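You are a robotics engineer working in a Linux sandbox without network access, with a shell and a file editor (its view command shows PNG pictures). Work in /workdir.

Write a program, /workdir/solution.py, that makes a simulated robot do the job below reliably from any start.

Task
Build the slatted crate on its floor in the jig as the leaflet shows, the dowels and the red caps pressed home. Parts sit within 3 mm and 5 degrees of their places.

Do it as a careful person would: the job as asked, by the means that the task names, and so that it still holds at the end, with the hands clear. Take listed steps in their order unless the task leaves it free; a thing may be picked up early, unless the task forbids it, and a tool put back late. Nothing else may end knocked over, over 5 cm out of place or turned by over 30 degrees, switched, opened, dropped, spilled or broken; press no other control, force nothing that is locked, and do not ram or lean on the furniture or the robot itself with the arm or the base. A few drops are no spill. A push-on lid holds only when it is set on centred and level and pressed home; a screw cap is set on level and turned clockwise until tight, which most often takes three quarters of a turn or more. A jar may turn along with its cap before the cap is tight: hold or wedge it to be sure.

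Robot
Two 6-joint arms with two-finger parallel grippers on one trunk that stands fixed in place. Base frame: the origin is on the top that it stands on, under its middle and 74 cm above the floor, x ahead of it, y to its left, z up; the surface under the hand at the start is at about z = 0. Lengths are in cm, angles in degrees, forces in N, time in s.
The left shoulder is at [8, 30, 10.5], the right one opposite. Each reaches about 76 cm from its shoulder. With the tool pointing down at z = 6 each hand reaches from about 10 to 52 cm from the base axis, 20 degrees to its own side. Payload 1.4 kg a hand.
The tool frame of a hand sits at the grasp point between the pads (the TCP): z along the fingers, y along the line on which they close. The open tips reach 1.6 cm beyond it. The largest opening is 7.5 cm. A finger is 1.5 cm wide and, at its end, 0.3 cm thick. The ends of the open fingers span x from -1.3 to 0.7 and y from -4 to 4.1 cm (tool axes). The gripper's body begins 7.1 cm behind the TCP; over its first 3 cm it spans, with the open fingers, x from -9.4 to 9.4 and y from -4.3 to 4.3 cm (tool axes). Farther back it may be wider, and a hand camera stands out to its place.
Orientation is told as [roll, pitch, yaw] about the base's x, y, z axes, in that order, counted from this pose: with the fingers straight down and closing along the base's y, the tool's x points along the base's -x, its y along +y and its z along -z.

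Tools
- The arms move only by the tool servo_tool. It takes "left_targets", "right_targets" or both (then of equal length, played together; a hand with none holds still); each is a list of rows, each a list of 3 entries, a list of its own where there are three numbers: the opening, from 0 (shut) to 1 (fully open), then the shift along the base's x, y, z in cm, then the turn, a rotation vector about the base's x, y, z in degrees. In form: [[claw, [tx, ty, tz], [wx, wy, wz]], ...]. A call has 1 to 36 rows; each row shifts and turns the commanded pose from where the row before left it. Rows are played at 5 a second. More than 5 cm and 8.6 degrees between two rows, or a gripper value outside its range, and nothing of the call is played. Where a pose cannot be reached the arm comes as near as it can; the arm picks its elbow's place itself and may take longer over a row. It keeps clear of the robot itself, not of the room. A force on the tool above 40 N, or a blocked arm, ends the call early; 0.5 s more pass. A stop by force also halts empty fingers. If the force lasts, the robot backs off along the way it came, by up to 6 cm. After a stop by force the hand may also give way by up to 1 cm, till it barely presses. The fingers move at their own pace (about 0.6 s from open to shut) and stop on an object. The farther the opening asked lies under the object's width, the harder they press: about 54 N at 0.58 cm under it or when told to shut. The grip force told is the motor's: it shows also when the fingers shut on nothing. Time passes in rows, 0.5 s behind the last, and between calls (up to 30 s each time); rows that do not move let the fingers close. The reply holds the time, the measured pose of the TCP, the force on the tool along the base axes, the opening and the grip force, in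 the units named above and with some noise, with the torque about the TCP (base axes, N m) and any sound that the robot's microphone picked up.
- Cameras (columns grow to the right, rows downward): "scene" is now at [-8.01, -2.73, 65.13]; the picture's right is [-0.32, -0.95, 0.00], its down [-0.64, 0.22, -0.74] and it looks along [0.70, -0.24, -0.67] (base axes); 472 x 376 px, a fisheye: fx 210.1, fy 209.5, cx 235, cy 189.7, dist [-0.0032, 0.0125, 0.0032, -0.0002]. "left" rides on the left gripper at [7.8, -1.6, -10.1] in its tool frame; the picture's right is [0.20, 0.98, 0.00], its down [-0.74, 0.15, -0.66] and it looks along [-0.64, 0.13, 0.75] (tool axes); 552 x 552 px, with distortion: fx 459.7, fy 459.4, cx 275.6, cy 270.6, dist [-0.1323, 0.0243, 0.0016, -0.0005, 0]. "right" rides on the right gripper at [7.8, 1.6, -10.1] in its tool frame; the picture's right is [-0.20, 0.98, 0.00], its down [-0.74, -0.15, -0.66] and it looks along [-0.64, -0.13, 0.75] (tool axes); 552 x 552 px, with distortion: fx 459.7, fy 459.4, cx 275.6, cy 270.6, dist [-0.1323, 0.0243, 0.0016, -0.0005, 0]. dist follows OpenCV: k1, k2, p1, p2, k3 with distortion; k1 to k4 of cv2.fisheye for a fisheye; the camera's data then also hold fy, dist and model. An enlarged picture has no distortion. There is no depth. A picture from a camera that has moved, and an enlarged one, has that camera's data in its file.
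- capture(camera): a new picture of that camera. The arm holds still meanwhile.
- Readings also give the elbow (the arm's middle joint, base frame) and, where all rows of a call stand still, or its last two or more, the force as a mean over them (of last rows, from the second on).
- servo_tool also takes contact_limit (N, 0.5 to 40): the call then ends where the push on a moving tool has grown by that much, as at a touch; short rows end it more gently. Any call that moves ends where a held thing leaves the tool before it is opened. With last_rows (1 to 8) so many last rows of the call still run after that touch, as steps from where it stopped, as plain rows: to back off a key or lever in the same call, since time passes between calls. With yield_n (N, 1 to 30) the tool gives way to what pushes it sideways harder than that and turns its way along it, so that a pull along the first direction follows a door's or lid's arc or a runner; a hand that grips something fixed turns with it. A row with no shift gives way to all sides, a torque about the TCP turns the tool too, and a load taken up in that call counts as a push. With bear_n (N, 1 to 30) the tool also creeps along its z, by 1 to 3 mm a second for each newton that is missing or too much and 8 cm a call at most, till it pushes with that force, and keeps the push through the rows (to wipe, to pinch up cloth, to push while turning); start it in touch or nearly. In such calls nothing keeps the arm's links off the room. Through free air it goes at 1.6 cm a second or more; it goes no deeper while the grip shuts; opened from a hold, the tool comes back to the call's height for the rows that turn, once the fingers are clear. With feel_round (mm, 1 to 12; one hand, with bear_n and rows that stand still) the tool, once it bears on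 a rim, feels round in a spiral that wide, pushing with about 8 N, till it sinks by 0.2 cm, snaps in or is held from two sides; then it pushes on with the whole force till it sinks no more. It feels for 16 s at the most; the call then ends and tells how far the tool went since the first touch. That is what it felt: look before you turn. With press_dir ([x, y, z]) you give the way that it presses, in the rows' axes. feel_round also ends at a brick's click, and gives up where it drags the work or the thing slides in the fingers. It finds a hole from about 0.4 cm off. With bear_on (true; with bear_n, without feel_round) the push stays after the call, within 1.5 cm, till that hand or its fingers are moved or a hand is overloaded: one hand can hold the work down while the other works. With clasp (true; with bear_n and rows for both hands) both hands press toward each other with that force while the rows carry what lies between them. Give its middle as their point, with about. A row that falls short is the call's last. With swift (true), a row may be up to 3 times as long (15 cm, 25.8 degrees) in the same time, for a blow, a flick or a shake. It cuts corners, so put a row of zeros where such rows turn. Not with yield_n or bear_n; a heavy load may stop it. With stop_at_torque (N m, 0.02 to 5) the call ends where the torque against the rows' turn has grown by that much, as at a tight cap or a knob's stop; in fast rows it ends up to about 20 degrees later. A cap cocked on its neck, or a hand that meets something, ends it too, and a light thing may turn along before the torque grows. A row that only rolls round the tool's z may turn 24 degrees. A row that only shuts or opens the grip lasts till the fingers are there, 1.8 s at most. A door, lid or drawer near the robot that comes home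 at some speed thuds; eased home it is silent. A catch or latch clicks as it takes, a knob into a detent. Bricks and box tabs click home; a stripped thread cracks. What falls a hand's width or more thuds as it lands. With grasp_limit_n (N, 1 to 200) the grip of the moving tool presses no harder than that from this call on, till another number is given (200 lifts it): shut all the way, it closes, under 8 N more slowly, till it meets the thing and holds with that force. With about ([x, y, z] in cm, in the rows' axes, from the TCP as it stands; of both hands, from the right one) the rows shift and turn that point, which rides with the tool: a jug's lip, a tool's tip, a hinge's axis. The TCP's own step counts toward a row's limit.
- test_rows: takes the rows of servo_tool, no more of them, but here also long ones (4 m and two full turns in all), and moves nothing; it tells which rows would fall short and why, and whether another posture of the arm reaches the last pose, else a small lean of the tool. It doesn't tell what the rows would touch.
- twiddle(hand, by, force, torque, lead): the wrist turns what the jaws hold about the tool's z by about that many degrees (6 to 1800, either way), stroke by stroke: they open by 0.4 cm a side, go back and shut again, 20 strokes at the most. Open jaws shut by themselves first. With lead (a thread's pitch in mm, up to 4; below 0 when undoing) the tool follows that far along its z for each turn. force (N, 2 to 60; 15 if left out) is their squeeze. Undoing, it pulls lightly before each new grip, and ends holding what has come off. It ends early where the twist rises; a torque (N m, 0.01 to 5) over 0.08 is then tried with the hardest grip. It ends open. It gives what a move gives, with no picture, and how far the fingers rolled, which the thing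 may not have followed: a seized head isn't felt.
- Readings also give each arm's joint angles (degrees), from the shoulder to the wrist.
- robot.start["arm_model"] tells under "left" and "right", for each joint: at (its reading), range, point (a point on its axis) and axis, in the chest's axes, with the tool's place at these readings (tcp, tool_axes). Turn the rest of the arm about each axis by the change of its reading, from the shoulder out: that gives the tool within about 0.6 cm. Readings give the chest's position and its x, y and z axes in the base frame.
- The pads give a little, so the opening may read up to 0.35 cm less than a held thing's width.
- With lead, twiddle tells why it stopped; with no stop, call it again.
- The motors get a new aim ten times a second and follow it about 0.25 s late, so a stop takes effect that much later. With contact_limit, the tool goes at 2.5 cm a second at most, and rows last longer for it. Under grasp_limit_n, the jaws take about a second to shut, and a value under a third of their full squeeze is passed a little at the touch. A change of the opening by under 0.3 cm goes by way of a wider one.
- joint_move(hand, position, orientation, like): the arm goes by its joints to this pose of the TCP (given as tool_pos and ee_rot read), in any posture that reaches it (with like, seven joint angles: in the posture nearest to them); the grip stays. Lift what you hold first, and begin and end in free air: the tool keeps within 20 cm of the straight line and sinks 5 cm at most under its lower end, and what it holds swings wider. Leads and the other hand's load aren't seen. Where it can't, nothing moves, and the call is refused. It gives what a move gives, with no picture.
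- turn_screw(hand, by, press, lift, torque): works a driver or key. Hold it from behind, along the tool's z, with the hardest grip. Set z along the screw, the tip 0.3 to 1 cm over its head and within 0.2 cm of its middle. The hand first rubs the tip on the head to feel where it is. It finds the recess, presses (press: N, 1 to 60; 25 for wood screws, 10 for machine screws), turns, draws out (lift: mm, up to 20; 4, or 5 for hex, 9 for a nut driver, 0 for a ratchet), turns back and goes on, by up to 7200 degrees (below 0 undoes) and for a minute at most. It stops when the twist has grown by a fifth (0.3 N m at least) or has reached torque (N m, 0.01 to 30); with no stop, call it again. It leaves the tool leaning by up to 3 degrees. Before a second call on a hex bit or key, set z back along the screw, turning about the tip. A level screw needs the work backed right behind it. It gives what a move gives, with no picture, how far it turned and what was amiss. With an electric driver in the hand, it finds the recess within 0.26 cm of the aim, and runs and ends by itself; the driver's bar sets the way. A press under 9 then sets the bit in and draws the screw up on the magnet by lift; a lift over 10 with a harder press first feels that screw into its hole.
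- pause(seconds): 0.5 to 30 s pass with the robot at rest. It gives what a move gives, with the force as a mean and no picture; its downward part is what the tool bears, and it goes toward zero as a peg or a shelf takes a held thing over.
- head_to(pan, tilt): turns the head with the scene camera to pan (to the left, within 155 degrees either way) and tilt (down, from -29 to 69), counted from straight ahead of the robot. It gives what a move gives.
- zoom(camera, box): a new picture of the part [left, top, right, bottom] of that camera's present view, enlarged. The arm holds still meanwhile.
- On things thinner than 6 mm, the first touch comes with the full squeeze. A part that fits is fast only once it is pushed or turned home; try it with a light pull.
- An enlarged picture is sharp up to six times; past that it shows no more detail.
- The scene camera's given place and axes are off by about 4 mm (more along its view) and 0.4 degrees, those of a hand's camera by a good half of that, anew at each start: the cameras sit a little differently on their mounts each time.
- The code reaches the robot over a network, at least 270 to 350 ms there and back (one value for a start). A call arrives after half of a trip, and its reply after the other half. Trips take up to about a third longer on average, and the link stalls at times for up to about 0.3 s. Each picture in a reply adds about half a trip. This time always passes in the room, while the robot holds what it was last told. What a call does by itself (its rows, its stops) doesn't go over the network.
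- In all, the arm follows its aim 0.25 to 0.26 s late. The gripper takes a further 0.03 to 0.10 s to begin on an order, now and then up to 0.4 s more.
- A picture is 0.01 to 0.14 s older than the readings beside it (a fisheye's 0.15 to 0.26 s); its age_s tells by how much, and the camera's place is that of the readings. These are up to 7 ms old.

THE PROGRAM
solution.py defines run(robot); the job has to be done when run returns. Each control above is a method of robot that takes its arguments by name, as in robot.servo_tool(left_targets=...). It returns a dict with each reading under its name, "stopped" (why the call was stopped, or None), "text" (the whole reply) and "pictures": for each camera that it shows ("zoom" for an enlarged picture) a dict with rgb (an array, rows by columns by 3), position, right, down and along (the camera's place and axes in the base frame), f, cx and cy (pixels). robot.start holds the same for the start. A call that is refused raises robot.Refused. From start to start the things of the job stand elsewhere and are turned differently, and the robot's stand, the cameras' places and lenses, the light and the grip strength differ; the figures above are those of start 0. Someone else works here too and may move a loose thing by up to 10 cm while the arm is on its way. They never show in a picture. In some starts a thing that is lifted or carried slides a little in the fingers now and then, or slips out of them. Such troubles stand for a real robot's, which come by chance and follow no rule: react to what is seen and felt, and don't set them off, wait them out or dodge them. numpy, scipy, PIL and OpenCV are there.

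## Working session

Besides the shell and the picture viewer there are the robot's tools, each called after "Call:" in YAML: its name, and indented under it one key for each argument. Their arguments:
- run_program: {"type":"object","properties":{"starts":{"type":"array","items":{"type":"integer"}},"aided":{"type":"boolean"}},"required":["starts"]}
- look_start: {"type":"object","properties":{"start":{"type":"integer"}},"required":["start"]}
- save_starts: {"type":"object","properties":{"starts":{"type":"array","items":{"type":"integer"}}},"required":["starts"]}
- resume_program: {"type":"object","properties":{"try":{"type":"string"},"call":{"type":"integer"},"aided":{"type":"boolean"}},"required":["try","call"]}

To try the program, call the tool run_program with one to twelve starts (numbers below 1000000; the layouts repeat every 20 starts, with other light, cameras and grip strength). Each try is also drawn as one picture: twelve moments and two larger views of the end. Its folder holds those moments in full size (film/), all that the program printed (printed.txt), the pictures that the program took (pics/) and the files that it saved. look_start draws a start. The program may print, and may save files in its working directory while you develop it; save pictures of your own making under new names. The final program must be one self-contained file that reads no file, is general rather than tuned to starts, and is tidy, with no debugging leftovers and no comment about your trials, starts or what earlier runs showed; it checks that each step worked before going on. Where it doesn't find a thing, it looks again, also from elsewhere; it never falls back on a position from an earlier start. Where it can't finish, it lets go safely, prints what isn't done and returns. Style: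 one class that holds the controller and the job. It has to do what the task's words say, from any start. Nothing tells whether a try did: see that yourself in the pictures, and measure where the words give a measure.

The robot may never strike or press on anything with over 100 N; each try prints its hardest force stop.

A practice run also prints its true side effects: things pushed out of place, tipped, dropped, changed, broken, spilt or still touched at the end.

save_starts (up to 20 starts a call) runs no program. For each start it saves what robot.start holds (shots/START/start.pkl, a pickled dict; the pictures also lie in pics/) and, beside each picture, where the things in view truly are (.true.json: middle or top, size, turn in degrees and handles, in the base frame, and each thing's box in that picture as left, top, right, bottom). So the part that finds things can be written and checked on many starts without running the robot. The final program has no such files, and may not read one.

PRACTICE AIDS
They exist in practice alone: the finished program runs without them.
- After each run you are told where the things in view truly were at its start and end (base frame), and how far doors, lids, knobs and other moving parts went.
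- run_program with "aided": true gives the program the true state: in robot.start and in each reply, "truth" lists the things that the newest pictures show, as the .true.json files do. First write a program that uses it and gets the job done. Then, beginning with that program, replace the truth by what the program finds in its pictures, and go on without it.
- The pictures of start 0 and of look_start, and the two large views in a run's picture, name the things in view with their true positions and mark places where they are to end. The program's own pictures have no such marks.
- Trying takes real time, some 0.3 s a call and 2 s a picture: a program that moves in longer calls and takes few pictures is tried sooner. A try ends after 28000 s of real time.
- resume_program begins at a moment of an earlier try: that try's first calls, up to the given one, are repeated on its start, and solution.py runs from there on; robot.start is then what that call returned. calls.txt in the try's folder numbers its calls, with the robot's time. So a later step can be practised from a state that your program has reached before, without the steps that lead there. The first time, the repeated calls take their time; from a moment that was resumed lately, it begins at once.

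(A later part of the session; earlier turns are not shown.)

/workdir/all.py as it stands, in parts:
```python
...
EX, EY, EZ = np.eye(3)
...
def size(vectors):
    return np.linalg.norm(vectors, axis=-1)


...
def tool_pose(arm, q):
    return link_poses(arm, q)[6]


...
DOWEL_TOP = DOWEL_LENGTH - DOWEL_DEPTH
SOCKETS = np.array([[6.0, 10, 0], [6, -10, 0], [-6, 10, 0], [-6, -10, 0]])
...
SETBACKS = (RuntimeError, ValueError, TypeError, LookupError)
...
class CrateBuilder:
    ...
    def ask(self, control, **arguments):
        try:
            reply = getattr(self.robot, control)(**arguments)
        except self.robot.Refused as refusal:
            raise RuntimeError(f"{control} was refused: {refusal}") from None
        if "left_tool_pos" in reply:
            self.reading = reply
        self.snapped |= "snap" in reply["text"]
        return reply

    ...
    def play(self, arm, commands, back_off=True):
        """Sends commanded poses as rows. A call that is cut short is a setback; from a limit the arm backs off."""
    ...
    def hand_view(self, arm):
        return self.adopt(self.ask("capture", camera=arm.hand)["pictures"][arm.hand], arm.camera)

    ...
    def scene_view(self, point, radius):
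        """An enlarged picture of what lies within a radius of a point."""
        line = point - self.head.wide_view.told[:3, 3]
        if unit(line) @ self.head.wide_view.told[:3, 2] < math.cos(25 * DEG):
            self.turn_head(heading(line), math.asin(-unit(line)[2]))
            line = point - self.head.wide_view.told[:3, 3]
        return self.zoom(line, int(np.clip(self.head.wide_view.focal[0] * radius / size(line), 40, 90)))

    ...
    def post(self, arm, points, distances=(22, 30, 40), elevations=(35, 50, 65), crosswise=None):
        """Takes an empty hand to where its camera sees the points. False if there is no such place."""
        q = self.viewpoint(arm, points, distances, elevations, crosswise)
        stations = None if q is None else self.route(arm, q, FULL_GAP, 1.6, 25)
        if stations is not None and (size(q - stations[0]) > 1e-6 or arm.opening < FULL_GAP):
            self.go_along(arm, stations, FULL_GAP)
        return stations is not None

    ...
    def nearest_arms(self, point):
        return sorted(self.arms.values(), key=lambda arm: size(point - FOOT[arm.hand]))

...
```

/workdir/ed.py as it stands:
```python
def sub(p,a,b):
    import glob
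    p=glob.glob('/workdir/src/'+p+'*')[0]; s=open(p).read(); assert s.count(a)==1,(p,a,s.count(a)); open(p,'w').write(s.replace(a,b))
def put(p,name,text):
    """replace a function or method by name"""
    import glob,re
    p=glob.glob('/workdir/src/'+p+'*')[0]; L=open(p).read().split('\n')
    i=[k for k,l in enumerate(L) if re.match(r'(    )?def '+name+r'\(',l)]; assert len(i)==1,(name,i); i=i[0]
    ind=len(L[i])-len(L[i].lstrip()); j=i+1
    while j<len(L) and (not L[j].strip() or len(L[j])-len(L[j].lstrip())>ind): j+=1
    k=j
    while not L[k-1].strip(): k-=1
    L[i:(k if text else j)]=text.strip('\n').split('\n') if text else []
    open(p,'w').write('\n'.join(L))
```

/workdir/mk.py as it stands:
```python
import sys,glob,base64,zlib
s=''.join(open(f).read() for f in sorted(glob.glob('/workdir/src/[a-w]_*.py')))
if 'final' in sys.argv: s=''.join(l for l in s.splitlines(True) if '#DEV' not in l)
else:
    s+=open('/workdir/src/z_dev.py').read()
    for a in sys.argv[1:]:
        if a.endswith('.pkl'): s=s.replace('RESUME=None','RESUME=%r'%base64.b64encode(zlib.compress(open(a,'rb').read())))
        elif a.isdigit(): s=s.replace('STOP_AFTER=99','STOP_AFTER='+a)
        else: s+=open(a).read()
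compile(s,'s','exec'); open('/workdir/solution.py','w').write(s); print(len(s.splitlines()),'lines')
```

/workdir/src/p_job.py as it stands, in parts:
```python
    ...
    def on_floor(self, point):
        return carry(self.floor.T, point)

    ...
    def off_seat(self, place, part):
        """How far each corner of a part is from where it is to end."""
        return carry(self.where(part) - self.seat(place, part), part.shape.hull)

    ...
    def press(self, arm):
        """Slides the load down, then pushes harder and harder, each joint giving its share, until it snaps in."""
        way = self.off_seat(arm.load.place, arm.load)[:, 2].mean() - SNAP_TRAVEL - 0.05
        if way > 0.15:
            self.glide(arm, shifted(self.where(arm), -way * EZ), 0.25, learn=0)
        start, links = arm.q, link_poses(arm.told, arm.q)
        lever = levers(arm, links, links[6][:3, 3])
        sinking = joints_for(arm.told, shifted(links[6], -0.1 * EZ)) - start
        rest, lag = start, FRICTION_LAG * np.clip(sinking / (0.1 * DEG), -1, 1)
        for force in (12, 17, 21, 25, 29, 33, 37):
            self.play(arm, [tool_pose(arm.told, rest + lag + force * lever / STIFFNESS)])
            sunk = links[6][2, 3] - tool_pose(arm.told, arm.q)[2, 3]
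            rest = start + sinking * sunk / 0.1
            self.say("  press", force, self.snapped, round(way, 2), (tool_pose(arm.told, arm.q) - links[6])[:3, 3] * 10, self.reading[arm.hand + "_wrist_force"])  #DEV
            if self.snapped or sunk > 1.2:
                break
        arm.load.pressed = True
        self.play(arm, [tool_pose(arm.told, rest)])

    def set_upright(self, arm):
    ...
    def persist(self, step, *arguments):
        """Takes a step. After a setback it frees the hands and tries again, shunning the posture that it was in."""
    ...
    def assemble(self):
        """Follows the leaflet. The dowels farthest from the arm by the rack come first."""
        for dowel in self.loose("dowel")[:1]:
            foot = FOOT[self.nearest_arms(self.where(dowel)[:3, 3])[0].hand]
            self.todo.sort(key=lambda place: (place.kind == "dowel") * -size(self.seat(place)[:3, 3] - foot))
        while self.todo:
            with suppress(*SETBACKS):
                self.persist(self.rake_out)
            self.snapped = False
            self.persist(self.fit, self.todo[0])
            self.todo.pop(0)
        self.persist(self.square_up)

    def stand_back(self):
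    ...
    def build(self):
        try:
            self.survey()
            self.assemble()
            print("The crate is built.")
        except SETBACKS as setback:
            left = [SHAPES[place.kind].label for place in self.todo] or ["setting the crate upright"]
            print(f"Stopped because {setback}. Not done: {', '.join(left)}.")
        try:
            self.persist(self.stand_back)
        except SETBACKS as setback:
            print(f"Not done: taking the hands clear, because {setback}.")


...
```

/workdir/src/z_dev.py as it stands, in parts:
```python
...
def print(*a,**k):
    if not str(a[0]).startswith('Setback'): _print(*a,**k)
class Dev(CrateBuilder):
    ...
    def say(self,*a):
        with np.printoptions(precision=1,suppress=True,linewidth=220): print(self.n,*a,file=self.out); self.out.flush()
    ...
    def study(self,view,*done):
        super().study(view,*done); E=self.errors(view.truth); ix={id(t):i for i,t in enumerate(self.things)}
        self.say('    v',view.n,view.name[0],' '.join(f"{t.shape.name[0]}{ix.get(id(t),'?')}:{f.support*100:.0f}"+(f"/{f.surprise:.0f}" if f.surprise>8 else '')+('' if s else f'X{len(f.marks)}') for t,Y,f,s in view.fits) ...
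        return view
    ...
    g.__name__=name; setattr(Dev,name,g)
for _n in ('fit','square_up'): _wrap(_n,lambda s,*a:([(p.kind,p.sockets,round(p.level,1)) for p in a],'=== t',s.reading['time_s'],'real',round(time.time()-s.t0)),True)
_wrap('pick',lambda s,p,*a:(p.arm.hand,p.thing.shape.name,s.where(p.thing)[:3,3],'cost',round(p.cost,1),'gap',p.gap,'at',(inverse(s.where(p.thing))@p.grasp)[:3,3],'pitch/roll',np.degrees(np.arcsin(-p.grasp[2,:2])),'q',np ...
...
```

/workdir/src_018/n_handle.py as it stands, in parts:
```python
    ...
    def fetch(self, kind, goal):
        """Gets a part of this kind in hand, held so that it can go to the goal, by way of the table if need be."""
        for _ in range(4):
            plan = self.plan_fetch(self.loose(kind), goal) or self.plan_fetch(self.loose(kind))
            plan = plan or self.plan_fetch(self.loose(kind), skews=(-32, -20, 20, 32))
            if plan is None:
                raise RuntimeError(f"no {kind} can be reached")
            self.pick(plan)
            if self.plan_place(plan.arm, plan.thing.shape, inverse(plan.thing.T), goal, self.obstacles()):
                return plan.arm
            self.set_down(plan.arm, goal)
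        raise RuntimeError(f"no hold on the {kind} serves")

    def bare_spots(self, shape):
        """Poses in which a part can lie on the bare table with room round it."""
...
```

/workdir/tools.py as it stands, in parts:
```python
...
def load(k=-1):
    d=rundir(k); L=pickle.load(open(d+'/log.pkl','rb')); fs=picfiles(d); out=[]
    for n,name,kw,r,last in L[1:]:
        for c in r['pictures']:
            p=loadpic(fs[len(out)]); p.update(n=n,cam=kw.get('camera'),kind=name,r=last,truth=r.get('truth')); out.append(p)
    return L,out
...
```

```bash
cd /workdir; for f in runs/02[27]_*/log.txt; do echo -n "$(basename $(dirname $f)):$(grep -c 'heard: snap' $f)/$(grep -c 'press.*True' $f)/$(grep -c 'press 12' $f) "; done; echo; grep "heard: snap\|press\|fit \[('[dc]\|home" runs/027_start506/log.txt | sed 's/np.float64//g' | grep -v "press .* False" | cut -c1-110 | awk '/fit \[/{p=1} p' | grep -v "home.*" | head -40
```

```text
022_start303:7/7/7 022_start304:7/7/7 022_start305:8/8/8 022_start306:8/7/8 022_start308:7/7/7 022_start309:7/7/7 022_start311:8/8/8 022_start313:8/8/8 022_start314:6/5/7 022_start315:4/4/4 022_start318:8/8/8 022_start319:7/6/7 027_start500:8/8/8 027_start501:6/6/6 027_start502:8/8/8 027_start503:8/8/8 027_start504:8/8/8 027_start506:8/7/8 027_start507:8/8/8 027_start509:8/8/8 027_start510:9/8/8 027_start512:8/8/8 027_start516:8/8/8 027_start519:8/8/8 
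149 fit [('dowel', [0], -1.6)] === t 389.6 real 401
207    ! ['heard: snap']
207   press 25 True 0.06 [ -0.4  -0.7 -13.1] [0.0, 0.0, 15.4]
217 fit [('dowel', [2], -1.6)] === t 496.2 real 531
270    ! ['heard: snap']
270   press 29 True 0.08 [ -0.8  -0.3 -13.7] [1.6, 0.9, 18.1]
280 fit [('dowel', [1], -1.6)] === t 593.9 real 670
341    ! ['heard: snap']
349 fit [('dowel', [3], -1.6)] === t 704.1 real 800
385    ! ['heard: snap']
385   press 21 True 0.8 [-0.9 -2.1 -9.6] [-1.3, -2.3, 13.6]
914 fit [('cap', [0], 9.6)] === t 1671.8 real 2386
949    ! ['heard: snap']
949   press 17 True 0.14 [ 0.5  0.7 -5.6] [3.3, 0.6, 14.1]
959 fit [('cap', [1], 9.6)] === t 1744.3 real 2536
992    ! ['heard: snap']
992   press 17 True 0.31 [-0.1  0.2 -4.2] [-1.6, 0.5, 9.8]
1002 fit [('cap', [2], 9.6)] === t 1812.1 real 2690
1043    ! ['heard: snap']
1043   press 17 True 0.19 [-0.   0.3 -3.5] [-0.3, 1.3, 11.9]
1053 fit [('cap', [3], 9.6)] === t 1876.8 real 2846
1083    ! ['heard: snap']
1083   press 17 True 0.3 [-0.1  0.7 -3.9] [0.5, -0.9, 16.4]
```

```bash
cd /workdir; awk '$1>=330 && $1<=349' runs/027_start506/log.txt | sed 's/np.float64//g' | grep -v "  v " | cut -c1-130 | head -20; echo; grep -B4 -A2 "heard: snap" runs/027_start510/log.txt | sed 's/np.float64//g' | grep -v "  v \|press" | cut -c1-130 | head -40; for r in 022_start303 022_start304 022_start308 022_start309; do tail -2 runs/$r/printed.txt | cut -c1-150; done
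```

```text
338   press 12 False 0.07 [ 0.2 -0.4 -4.7] [3.9, -1.8, 5.6]
339   press 17 False 0.07 [ 0.2  0.1 -8.2] [-2.0, 1.3, 10.9]
340   press 21 False 0.07 [ -0.2   0.6 -12.2] [-3.4, 1.7, 13.8]
341    ! ['heard: snap']
343   upright [1.1 0.1]
349   home 0 [(0.75), (0.77)] [-0.8  0.  -0. ] [-0.   0.4  0. ]
349 fit [('dowel', [3], -1.6)] === t 704.1 real 800
349 pick right dowel [ 38.7 -21.2   0.6] cost 1.3 gap 4.4 at [0.  0.  8.2] pitch/roll [20.   0.1] q [ 15.   7. 106.  48.  90.   0.

105   entered 0 [ 0.3  0.  -4.3]
109    ! ['heard: snap']
--
152   entered 1 [ 0.9 -0.1 -5.3]
156    ! ['heard: snap']
--
198   entered 2 [ 0.3  0.1 -4.2]
203    ! ['heard: snap']
--
251    ! ['heard: snap']
--
873   feed [ 0.2  0.4 -1.3] [-4.5, -2.2, -2.7]
874   entered 0 [ 0.7  0.4 -6.1]
876    ! ['heard: snap']
--
914   feed [-0.2  0.1  0.1] [-0.2, 0.9, 1.6]
915   entered 1 [ 0.3  0.2 -5. ]
918    ! ['heard: snap']
--
960   feed [-0.1 -0.3  0.2] [-1.0, -1.3, -0.9]
961   entered 2 [ 0.1 -0.7 -5. ]
964    ! ['heard: snap']
--
1013    ! ['every row is in reach']
1014    ! ['every row is in reach']
1023    ! ['heard: snap']
--
1114   upright [ 1.3 -0.5]
1118    ! ['heard: snap']
Stopped because the right arm stopped (stopped in row 5 (right hand): the force on the tool passed its limit at 48 N (the readings are from after the 
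done calls 1258 pics 437 real 3057 cpu 59 left 1
The crate is built.
done calls 1254 pics 480 real 4072 cpu 60 left 0
Stopped because the left arm stopped (out of reach). Not done: cap.
done calls 1066 pics 426 real 2707 cpu 54 left 1
Stopped because no cap can be reached. Not done: cap.
done calls 1412 pics 523 real 4397 cpu 67 left 1
```

```bash
cd /workdir; awk '$1>=1020' runs/027_start510/log.txt | grep -v "in reach\|would fall" | sed 's/np.float64//g' | grep -v "  v " | cut -c1-170 | head -60; python - <<'E'
import pickle
L=pickle.load(open('/workdir/runs/027_start510/log.pkl','rb'))
for e in L[1112:1122]:
    r=e[3]; print(e[0],e[1],[(k,r[k]) for k in r if k.endswith(('tool_pos','finger_gap','wrist_force')) and k.split('_')[0]+'_targets' in e[2]])
E
```

```text
1023    ! ['heard: snap']
1023   press 12 True -0.14 [-0.2  0.  -1.7] [2.1, -0.1, 8.7]
1027   upright [ 0.2 -0.2]
1033   home 0 [(0.56), False, None] [ 0.7 -0.6 -0.2] [ 0.7 -0.5 -0.1]
1033 square_up [] === t 1683.4 real 2958
1038   square [ 0.7 -0.6  0.2] [ 0.6 -0.5 -0. ] [ 0.6  0.4 -0. ] [ 1.5 -0.6  0.1]
1038 pick right cap [ 29.4 -10.2  12.4] cost 0.2 gap 4.4 at [0.  0.2 2.1] pitch/roll [ 9.3 -0.2] q [39.  8. 91. 74. 95. 38.]
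1046    ! ['heard: pop']
1048   upright [ 1.3 -0.1]
1059   square [ 1.2 -0.3  0.4] [ 0.2 -0.2  0.1] [0.5 0.5 0. ] [ 2.1 -0.5 -0.2]
1059 pick right cap [ 29.4 -10.2  12.4] cost 0.2 gap 4.4 at [0.  0.2 2.1] pitch/roll [ 9.2 -0.2] q [38.  8. 91. 75. 95. 38.]
1069   upright [ 1.6 -0.2]
1082   square [ 1.1 -0.3  0.6] [ 0.3 -0.3  0.2] [0.6 0.4 0.1] [ 1.8 -0.6 -0.2]
1082 pick right cap [ 29.4 -10.2  12.4] cost 0.2 gap 4.4 at [0.  0.2 2.1] pitch/roll [ 9.3 -0.2] q [39.  8. 91. 74. 95. 38.]
1092   upright [ 1.3 -0.7]
1102   square [ 1.1 -0.4  0.7] [ 0.2 -0.2  0.3] [0.6 0.5 0.1] [ 1.9 -0.8 -0.2]
1102 pick right cap [ 29.4 -10.2  12.4] cost 0.2 gap 4.4 at [0.  0.2 2.1] pitch/roll [ 9.3 -0.3] q [38.  8. 91. 74. 95. 38.]
1114   upright [ 1.3 -0.5]
1118    ! ['heard: snap']
1125   square [ 1.1 -0.3  0.8] [ 0.3 -0.3  0.4] [0.7 0.4 0.2] [ 1.8 -0.6 -0.2]
1112 servo_tool [('right_tool_pos', [29.34, -9.61, 14.7]), ('right_wrist_force', [-0.9, -0.5, -0.1]), ('right_finger_gap', 2.23)]
1113 capture []
1114 zoom []
1115 servo_tool [('right_tool_pos', [29.27, -9.54, 14.75]), ('right_wrist_force', [5.2, 2.0, 3.3]), ('right_finger_gap', 2.23)]
1116 servo_tool [('right_tool_pos', [29.27, -9.5, 14.71]), ('right_wrist_force', [-3.3, -4.0, -0.2]), ('right_finger_gap', 2.23)]
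1117 servo_tool [('right_tool_pos', [29.3, -9.58, 14.7]), ('right_wrist_force', [2.9, 1.8, 3.1]), ('right_finger_gap', 2.23)]
1118 servo_tool [('right_tool_pos', [29.29, -9.62, 14.68]), ('right_wrist_force', [-0.1, 0.7, 0.1]), ('right_finger_gap', 3.43)]
1119 servo_tool [('right_tool_pos', [29.3, -9.62, 14.68]), ('right_wrist_force', [0.1, 0.3, -0.6]), ('right_finger_gap', 4.63)]
1120 servo_tool [('right_tool_pos', [29.37, -9.78, 19.6]), ('right_wrist_force', [-3.0, -2.2, -3.2]), ('right_finger_gap', 4.63)]
1121 servo_tool [('right_tool_pos', [34.44, -26.29, 22.59]), ('right_wrist_force', [1.3, 1.6, 3.4]), ('right_finger_gap', 7.49)]
```

```bash
cd /workdir; grep -oH "heard: [^']*" runs/0{18,2[1-9]}_*/log.txt | grep -v "heard: snap$" | sort | uniq -c | sed 's/runs\///;s/\/log.txt//' | tr '\n' ';'; echo; cat > fin.py <<'E'
# fin.py RUNPREFIX : true final errors from the truth in the logs
import pickle,sys,glob,numpy as np
for d in sorted(glob.glob('/workdir/runs/'+sys.argv[1]+'*')):
    L=pickle.load(open(d+'/log.pkl','rb'))
    T=[(e[0],e[3]['truth']) for e in L if e[3].get('truth')]
    names=set(x['name'] for n,t in T for x in t)
    if len(sys.argv)>2: print(names)
    fl=[x for n,t in T for x in t if 'floor' in x['name'] and 'crate' in x['name']]; jig=[x for n,t in T for x in t if 'jig' in x['name']]
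    c=np.array((fl or jig)[-1]['centre']) if fl or jig else None
    seen={}
    for n,t in T[-4:]:
        for x in t:
            if any(k in x['name'] for k in('slat','handle','dowel')) and 'rack' not in x['name']:
                p=np.array(x['centre']); seen[(x['name'],)+tuple(np.round(p/2))]=p
    print(d[-8:],c,len(fl),len(jig),len(seen),end=' ')
    if c is not None:
        o=[]
        for k,p in seen.items():
            e=p[:2]-c[:2]; e=e-np.array([6,10])*np.round(e/[6,10]); o.append((round(float(np.hypot(*e))*10,1),k[0][:9]))
        print(sorted(o)[-3:])
    else: print()
E
python fin.py 027_start510 x; python fin.py 027; python - <<'E'
import pickle
L=pickle.load(open('/workdir/runs/027_start510/log.pkl','rb'))
for e in L[1040:1056]:
    r=e[3]; print(e[0],e[1],[r[k] for k in r if k.endswith(('tool_pos','finger_gap','wrist_force')) and k.split('_')[0]+'_targets' in e[2]],[ (x['name'][:7],x['centre']) for x in r.get('truth',[]) if e[1]!='servo_tool' and 'dowel' in x['name'] and abs(x['centre'][0]-29.3)<1 and abs(x['centre'][1]+10)<1])
E
```

```text
      1 027_start510:heard: pop;
{'crate handle', 'long drilled slat', 'dowel cap', 'short drilled slat', 'green slat', 'corner dowel', 'crate floor'}
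start510 [ 35.3 -20.    1.7] 4 0 16 [(1.0, 'short dri'), (1.0, 'short dri'), (1.4, 'crate han')]
start500 None 0 0 16 
start501 [35.3 10.   1.7] 5 0 16 [(1.0, 'long dril'), (1.0, 'short dri'), (9.1, 'long dril')]
start502 [ 35.2 -20.1   1.7] 12 0 16 [(0.0, 'short dri'), (0.0, 'short dri'), (1.0, 'short dri')]
start503 None 0 0 16 
start504 None 0 0 16 
start506 [35.3 20.   1.7] 74 0 16 [(1.4, 'long dril'), (1.4, 'long dril'), (1.4, 'short dri')]
start507 None 0 0 16 
start509 None 0 0 16 
start510 [ 35.3 -20.    1.7] 4 0 16 [(1.0, 'short dri'), (1.0, 'short dri'), (1.4, 'crate han')]
start512 None 0 0 16 
start516 [35.3 40.   1.7] 28 0 16 [(1.0, 'long dril'), (1.0, 'short dri'), (1.0, 'short dri')]
start519 None 0 0 16 
1040 servo_tool [[-9.1, 71.57, 28.41], [2.9, -6.5, -5.4], 7.49] []
1041 servo_tool [[29.25, -9.73, 19.6], [-3.8, -2.5, -3.3], 4.37] []
1042 capture [] [('corner ', [29.3, -10.0, 7.4])]
1043 servo_tool [[29.31, -9.57, 17.44], [4.1, 1.9, 2.4], 4.37] []
1044 capture [] [('corner ', [29.3, -10.0, 7.4])]
1045 servo_tool [[29.29, -9.58, 14.77], [5.1, 2.6, 1.8], 4.37] []
1046 servo_tool [[29.33, -9.58, 14.81], [-1.6, -1.1, -0.3], 2.23] []
1047 capture [] [('corner ', [29.3, -10.0, 7.4])]
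1048 zoom [] [('corner ', [29.3, -10.0, 7.4])]
1049 servo_tool [[29.29, -9.58, 14.84], [3.0, 2.8, 3.8], 2.23] []
1050 servo_tool [[29.22, -9.53, 14.83], [3.1, 2.0, 3.3], 2.23] []
1051 servo_tool [[29.25, -9.55, 14.82], [1.0, -1.2, -0.6], 3.43] []
1052 servo_tool [[29.26, -9.56, 14.82], [0.6, 0.4, 0.0], 4.63] []
1053 servo_tool [[29.47, -9.71, 19.77], [-4.0, -2.3, -3.5], 4.63] []
1054 servo_tool [[34.48, -26.3, 22.44], [1.1, 2.1, 1.4], 7.49] []
1055 capture [] [('corner ', [29.3, -10.0, 7.4])]
```

```bash
cd /workdir; for f in runs/0{18,2[1-7]}_*/log.txt; do grep -m1 "  square" $f | cut -c1-120 | sed "s|^|$(basename $(dirname $f)) |"; done; python - <<'E'
import pickle
L=pickle.load(open('/workdir/runs/027_start510/log.pkl','rb'))
print(L[1046][3].keys()); print(L[1046][3].get('heard'))
E
```

```text
021_start301 1227   square [ 0.6  0.3 -0.1] [-0.5  0.1 -0.3] [0.6 0.3 0.4] [ 0.2  0.2 -0.1]
021_start317 1064   square [0.7 0.2 0.2] [ 0.3  0.  -0.1] [ 0.6 -0.1 -0. ] [-0.4  0.4 -0.2]
022_start304 1251   square [ 0.3 -0.4 -0.1] [0.3 0.4 0.3] [0.4 0.2 0. ] [0.2 0.3 0. ]
022_start305 1056   square [0.1 0.2 0.2] [0.5 0.  0.2] [-0.5  0.1 -0.4] [0.7 0.2 0.3]
022_start306 1131   square [0.8 0.5 0.1] [1.2 0.6 0.6] [-0.3 -0.  -0.2] [ 0.2  0.2 -0.1]
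022_start311 1125   square [ 0.4  0.3 -0.1] [-0.5  0.4 -0.3] [ 0.3  0.8 -0.2] [ 0.1  0.2 -0.1]
022_start313 1018   square [-0.9  0.2 -0.3] [ 0.6  0.  -0. ] [0.6 0.2 0.1] [ 0.3  0.  -0.1]
022_start318 1099   square [0.7 0.3 0.2] [ 0.4 -0.4 -0.2] [-0.1 -0.3 -0.2] [ 0.7  0.1 -0.1]
027_start500 1095   square [ 0.1 -0.2 -0.2] [ 0.1 -0.1  0.1] [ 0.3 -0.3 -0.2] [ 0.1  0.  -0.1]
027_start502 1102   square [ 1.1 -0.2  0.5] [ 0.4  0.3 -0. ] [ 0.2  0.1 -0.3] [ 0.8 -0.5 -0.3]
027_start503 1258   square [1.  0.3 0.1] [1.1 0.2 0.4] [-0.   1.3 -0. ] [ 0.6  0.1 -0.2]
027_start504 1129   square [0.7 0.4 0.1] [0.8 0.3 0.1] [-0.5  0.1 -0.2] [ 0.4  0.2 -0.2]
027_start506 1099   square [-0.  -0.4  0. ] [ 0.5 -0.1  0.1] [0.1 0.  0.3] [ 0.3 -0.1 -0.1]
027_start507 1079   square [0.5 0.2 0. ] [ 0.3  0.1 -0.3] [0.3 0.4 0.1] [0.3 0.3 0.4]
027_start509 1091   square [ 0.4  0.  -0.1] [ 0.4 -0.3 -0.3] [0.5 0.1 0.2] [0.5 0.  0.1]
027_start510 1038   square [ 0.7 -0.6  0.2] [ 0.6 -0.5 -0. ] [ 0.6  0.4 -0. ] [ 1.5 -0.6  0.1]
027_start512 1117   square [ 0.6  0.  -0.1] [ 0.6 -0.5  0.1] [-0.1 -0.9 -0.1] [ 0.6 -0.   0. ]
027_start516 1020   square [ 0.6 -0.2  0.5] [0.5 0.3 0.4] [ 0.2  0.1 -0.1] [ 0.4  0.1 -0.3]
027_start519 1294   square [ 0.4 -0.7  0. ] [ 0.5 -0.1  0.1] [ 0.4  0.  -0. ] [-0.3 -0.4 -0.2]
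dict_keys(['stopped', 'text', 'time_s', 'left_tool_pos', 'left_ee_rot', 'left_wrist_force', 'left_mean force', 'left_ft_torque', 'left_finger_gap', 'left_gripper_force', 'left_joint angles', 'left_elbow', 'right_tool_pos', 'right_ee_rot', 'right_wrist_force', 'right_mean force', 'right_ft_torque', 'right_finger_gap', 'right_gripper_force', 'right_joint angles', 'right_elbow', "right joints allow a turn about the tool's z of", 'chest position', 'chest axes', 'head pan, tilt', 'heard', 'truth', 'pictures'])
pop
```

```bash
cd /workdir; python - <<'E'
from ed import *
sub('l_','''        self.snapped |= "snap" in reply["text"]
''','''        heard = str(reply.get("heard"))
        self.snapped = (self.snapped or "snap" in heard) and "pop" not in heard
''')
sub('p_','''        arm.load.pressed = True
        self.play(arm, [tool_pose(arm.told, rest)])
''','''        self.play(arm, [tool_pose(arm.told, rest)])
''')
sub('p_','''            if self.snapped or sunk > 1.2:
''','''            arm.load.pressed = force > 30
            if self.snapped or sunk > 1.5:
''')
put('p_','square_up','''    def leaning_places(self):
        """Sees from two sides whether the crate stands upright; if not, the cap that is farthest off is to be redone."""
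        tops = self.on_floor(SOCKETS + DOWEL_TOP * EZ)
        for arm in self.nearest_arms(tops.mean(0)):
            if self.post(arm, np.r_[tops, self.on_floor(SOCKETS)], (28, 35, 44), (30, 45, 60), 0.0):
                self.study(self.hand_view(arm))
        self.study(self.scene_view(self.on_floor(6 * EZ), 16))
        caps = [part for part in self.things if part.shape.name == "cap"]
        leans = [size(self.off_seat(cap.place, cap).mean(0)[:2]) for cap in caps]
        self.say("  square", *(self.off_seat(cap.place, cap).mean(0) * 10 for cap in caps))  #DEV
        worst = caps[np.argmax(leans)]
        worst.pressed = False
        return [worst.place] if max(leans) > 0.26 else []
''')
sub('p_','''        while self.todo:
            with suppress(*SETBACKS):
                self.persist(self.rake_out)
            self.snapped = False
            self.persist(self.fit, self.todo[0])
            self.todo.pop(0)
        self.persist(self.square_up)
''','''        for _ in range(4):
            while self.todo:
                with suppress(*SETBACKS):
                    self.persist(self.rake_out)
                self.snapped = False
                self.persist(self.fit, self.todo[0])
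                self.todo.pop(0)
            self.todo = self.persist(self.leaning_places)
            if not self.todo:
                return
        raise RuntimeError("the crate leans")
''')
sub('p_','["setting the crate upright"]','["the last look at the crate"]')
sub('z_',"('fit','square_up')","('fit','leaning_places')")
E
grep -n "square_up" *.py src/* | grep -v "^solution\|^all\|^keep" | cut -c1-120; python mk.py; cat sdry.sh; sh sdry.sh 2>&1 | tail -22 | cut -c1-160
```

```text
2861 lines
timeout 570 python dry.py $1 0 1 2 3 4 5 6 7 8 9 > o1.txt 2>&1 & timeout 570 python dry.py $1 10 11 12 13 14 15 16 17 18 19 > o2.txt 2>&1; wait; cat o1.txt o2.txt | grep -v '^    '
/st_0 ok t 1256 calls 345 pics 324 cpu 16  Rd1/20 Rd0/10 Rd0/10 Rd0/10 Rl2 Ll2 Rs2? Rs1? Rg2 Lg3 Rs2 Rs2 Rl3 Ll3 Rh2 Rh1??????? Rc3/25?? Rc1/20??? Rc0/10??? Rc2
/st_1 ok t 1399 calls 380 pics 358 cpu 24 ?????? RAKE[ Ll6????>]??? Ld3/53 Ld0/10?????? Rd2/40???!??? Ld0/10??? Rd1/20 Rd0/10 Ll3 Ll1??? Ls0?????? Rs2??? Lg3 Lg
/st_2 ok t 1245 calls 344 pics 319 cpu 15  Rd0/10 Rd0/10 Rd0/10 Rd0/10?????? Rl2??? Rl2 Rs1 Rs0 Rg2 Rg3????????? Rs2??? Rs3 Rl3 Rl4 Rh2 Rh4 Rc1/15 Rc0/10??? Rc1
/st_3 ok t 1423 calls 378 pics 351 cpu 25  RAKE[ Ll11??>]?????? Rd2/35??? Ld0/10? Rd1/20? Rd0/10 Rd0/10 Ll3 Ll2???? Ls1?????? Rs1?????? Rg2??? Lg2 Rs4! Rs1 Ll3 
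/st_4 ok t 1501 calls 401 pics 361 cpu 21  RAKE[ Ll12???>] Ld1/20 Ld2/20 Ld2/25 Ld0/10 Rd2/25!? Ld0/10? Ll3r2 Ll3? Ls0? Ls1 Lg3r2 RAKE[ Ll14???>] Lg3 Ls0 Ls8 Ll
/st_5 ok t 1262 calls 344 pics 318 cpu 13  Rd0/10 Rd0/10 Rd0/10 Rd0/10 Rl1 Rl1??? Rs1??? Rs0 Rg2 Rg3 Rs1 Rs0 Rl2 Rl3 Rh1??? Rh6???? Rc1/15? Rc0/10? Rc1/10 Rc0/1
/st_6 ok t 1376 calls 384 pics 363 cpu 28  RAKE[ Ll5???>] Ld2/34 Ld0/10 Ld2/40??? Ld0/10??? Rd2/40 Ld0/10 Rd1/20! Ll2r2 Ll1 Ls0 Ls1 Lg3r2 Lg1 Ls1 Ls8> Ls1 Ll3r2
/st_7 ok t 1346 calls 367 pics 333 cpu 18  Ld2/35 Ld0/10 Ld2/40??? Ld0/10??? Rd2/35 Ld0/10 Rd1/20??? Ll2??? Ll1??? Ls0??? Ls1 Lg2 Lg1 Ls0 Ls2 Ll2 Ll1 Lh4??? Rh5
/st_8 ok t 1408 calls 385 pics 365 cpu 34  RAKE[ Ll6???>] RAKE[ Ll5???>] Ld1/14 Ld1/14 Ld2/24 Ld0/10 Ld2/29 Ld0/10 Ll4r2 Ll3 Ls0 Ls0 Lg4r2 Lg3 Ls1 Ls4 Ll4r2 Ll6
/st_9 ok t 1418 calls 381 pics 356 cpu 23  RAKE[ Ll6???>] Ld0/10 Ld1/14 Ld1/19 Ld2/29 Ld0/10 Ll3r2 Ll2?????? Ls0?????? Ls1????????? Lg3???r2 Lg4 Ls1 Rs2> Ls0 Ll
st_10 ok t 1248 calls 343 pics 319 cpu 13  Rd0/10 Rd0/10 Rd0/10 Rd0/10? Rl2?r2 Rl1 Rs1? Rs0? Rg3r2 Rg3 Rs1 Rs2 Rl3 Rl5 Rh1 Rh1 Rc1/15??? Rc0/10?????? Rc1/10??? 
st_11 ok t 1271 calls 343 pics 315 cpu 17 ????????? Rd2/35??? Ld0/10? Rd1/20 Rd0/10? Rd0/10? Rl3 Ll1???? Ls3??? Rs0 Lg3 Lg1?????? Rs4???! Rs1 Ll3 Ll1 Rh3! Rh3??
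st_12 ok t 1418 calls 384 pics 364 cpu 33  RAKE[ Ll5>]? RAKE[ Rl5???>] Rd2/25 Ld1/15 Rd0/10 Rd0/10 Rd0/10 Rl2 Ll2 Rs2 Rs1 Rg3 Lg2 Rs2 Rs1 Rl4 Ll3 Rh2 Rh2?????? 
st_13 ok t 1262 calls 344 pics 319 cpu 15  Ld0/10 Ld1/15 Ld1/20 Ld2/25? Ll3?r2 Ll2??? Ls0??? Ls0 Lg3r2 Lg2 Ls1 Ls1 Ll3r2 Ll5 Lh2 Lh8??? Lc0/10??? Lc0/10??? Lc0/
st_14 ok t 1368 calls 377 pics 361 cpu 19  RAKE[ Ll7???>] Ld2/35 Ld0/10 Ld2/40??? Ld0/10??? Rd2/40 Ld0/10 Rd1/20 Ll3r2 Ll2 Ls0 Ls2 Lg3r2 Lg2?????? Ls3??? Rs4 Ll
st_15 ok t 1250 calls 347 pics 320 cpu 15  Rd0/10 Rd0/10 Rd0/10 Rd1/15 Rl4r2?? Rl2??????? Rs1?????? Rs0??? Rg4r2 Rg3 Rs3 Rs4> Rs0 Rl4 Ll4! Rh1 Rh3 Rc1/20 Rc0/15
st_16 ok t 1240 calls 334 pics 319 cpu 17  Ld0/10 Ld0/9 Ld0/9 Ld1/14 Ll4r2 Ll2??? Ls1??? Ls0 Lg4r2 Lg3 Ls1??? Ls2??? Ll4 Ll5 Lh1 Lh10 Lc1/20?????? Lc1/15??? Lc2
st_17 ok t 1250 calls 343 pics 324 cpu 17  Ld1/15 Ld1/15 Ld1/20 Ld2/30??? Ld0/10??? Ll5r4 Ll3r2 Ls0 Ls0 Lg5r4 Lg4r2 Ls1 Ls3 Ll5r4 Ll12??? Lh1??? Lh2????????? Lc
st_18 ok t 1315 calls 348 pics 323 cpu 20 ?????? Rd3/36??? Ld0/10? Rd1/21 Rd0/11 Rd0/11 Ll4 Ll2 Ls2 Rs1 Lg4 Lg3 Rs4 Rs3 Ll4 Ll2?????? Rh4??? Rh4????????? Lc1/20
st_19 ok t 1365 calls 370 pics 352 cpu 24  RAKE[ Ll9?>] Ld0/9 Ld1/14 Ld1/19 Ld2/24 Ll3 Ll2? Ls0? Ls0? Lg3 Lg2 Ls3 Rs2> Ls0 Ll4 Ll6 Lh0 Lh2??? Lc0/10?????? Lc0/1
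```

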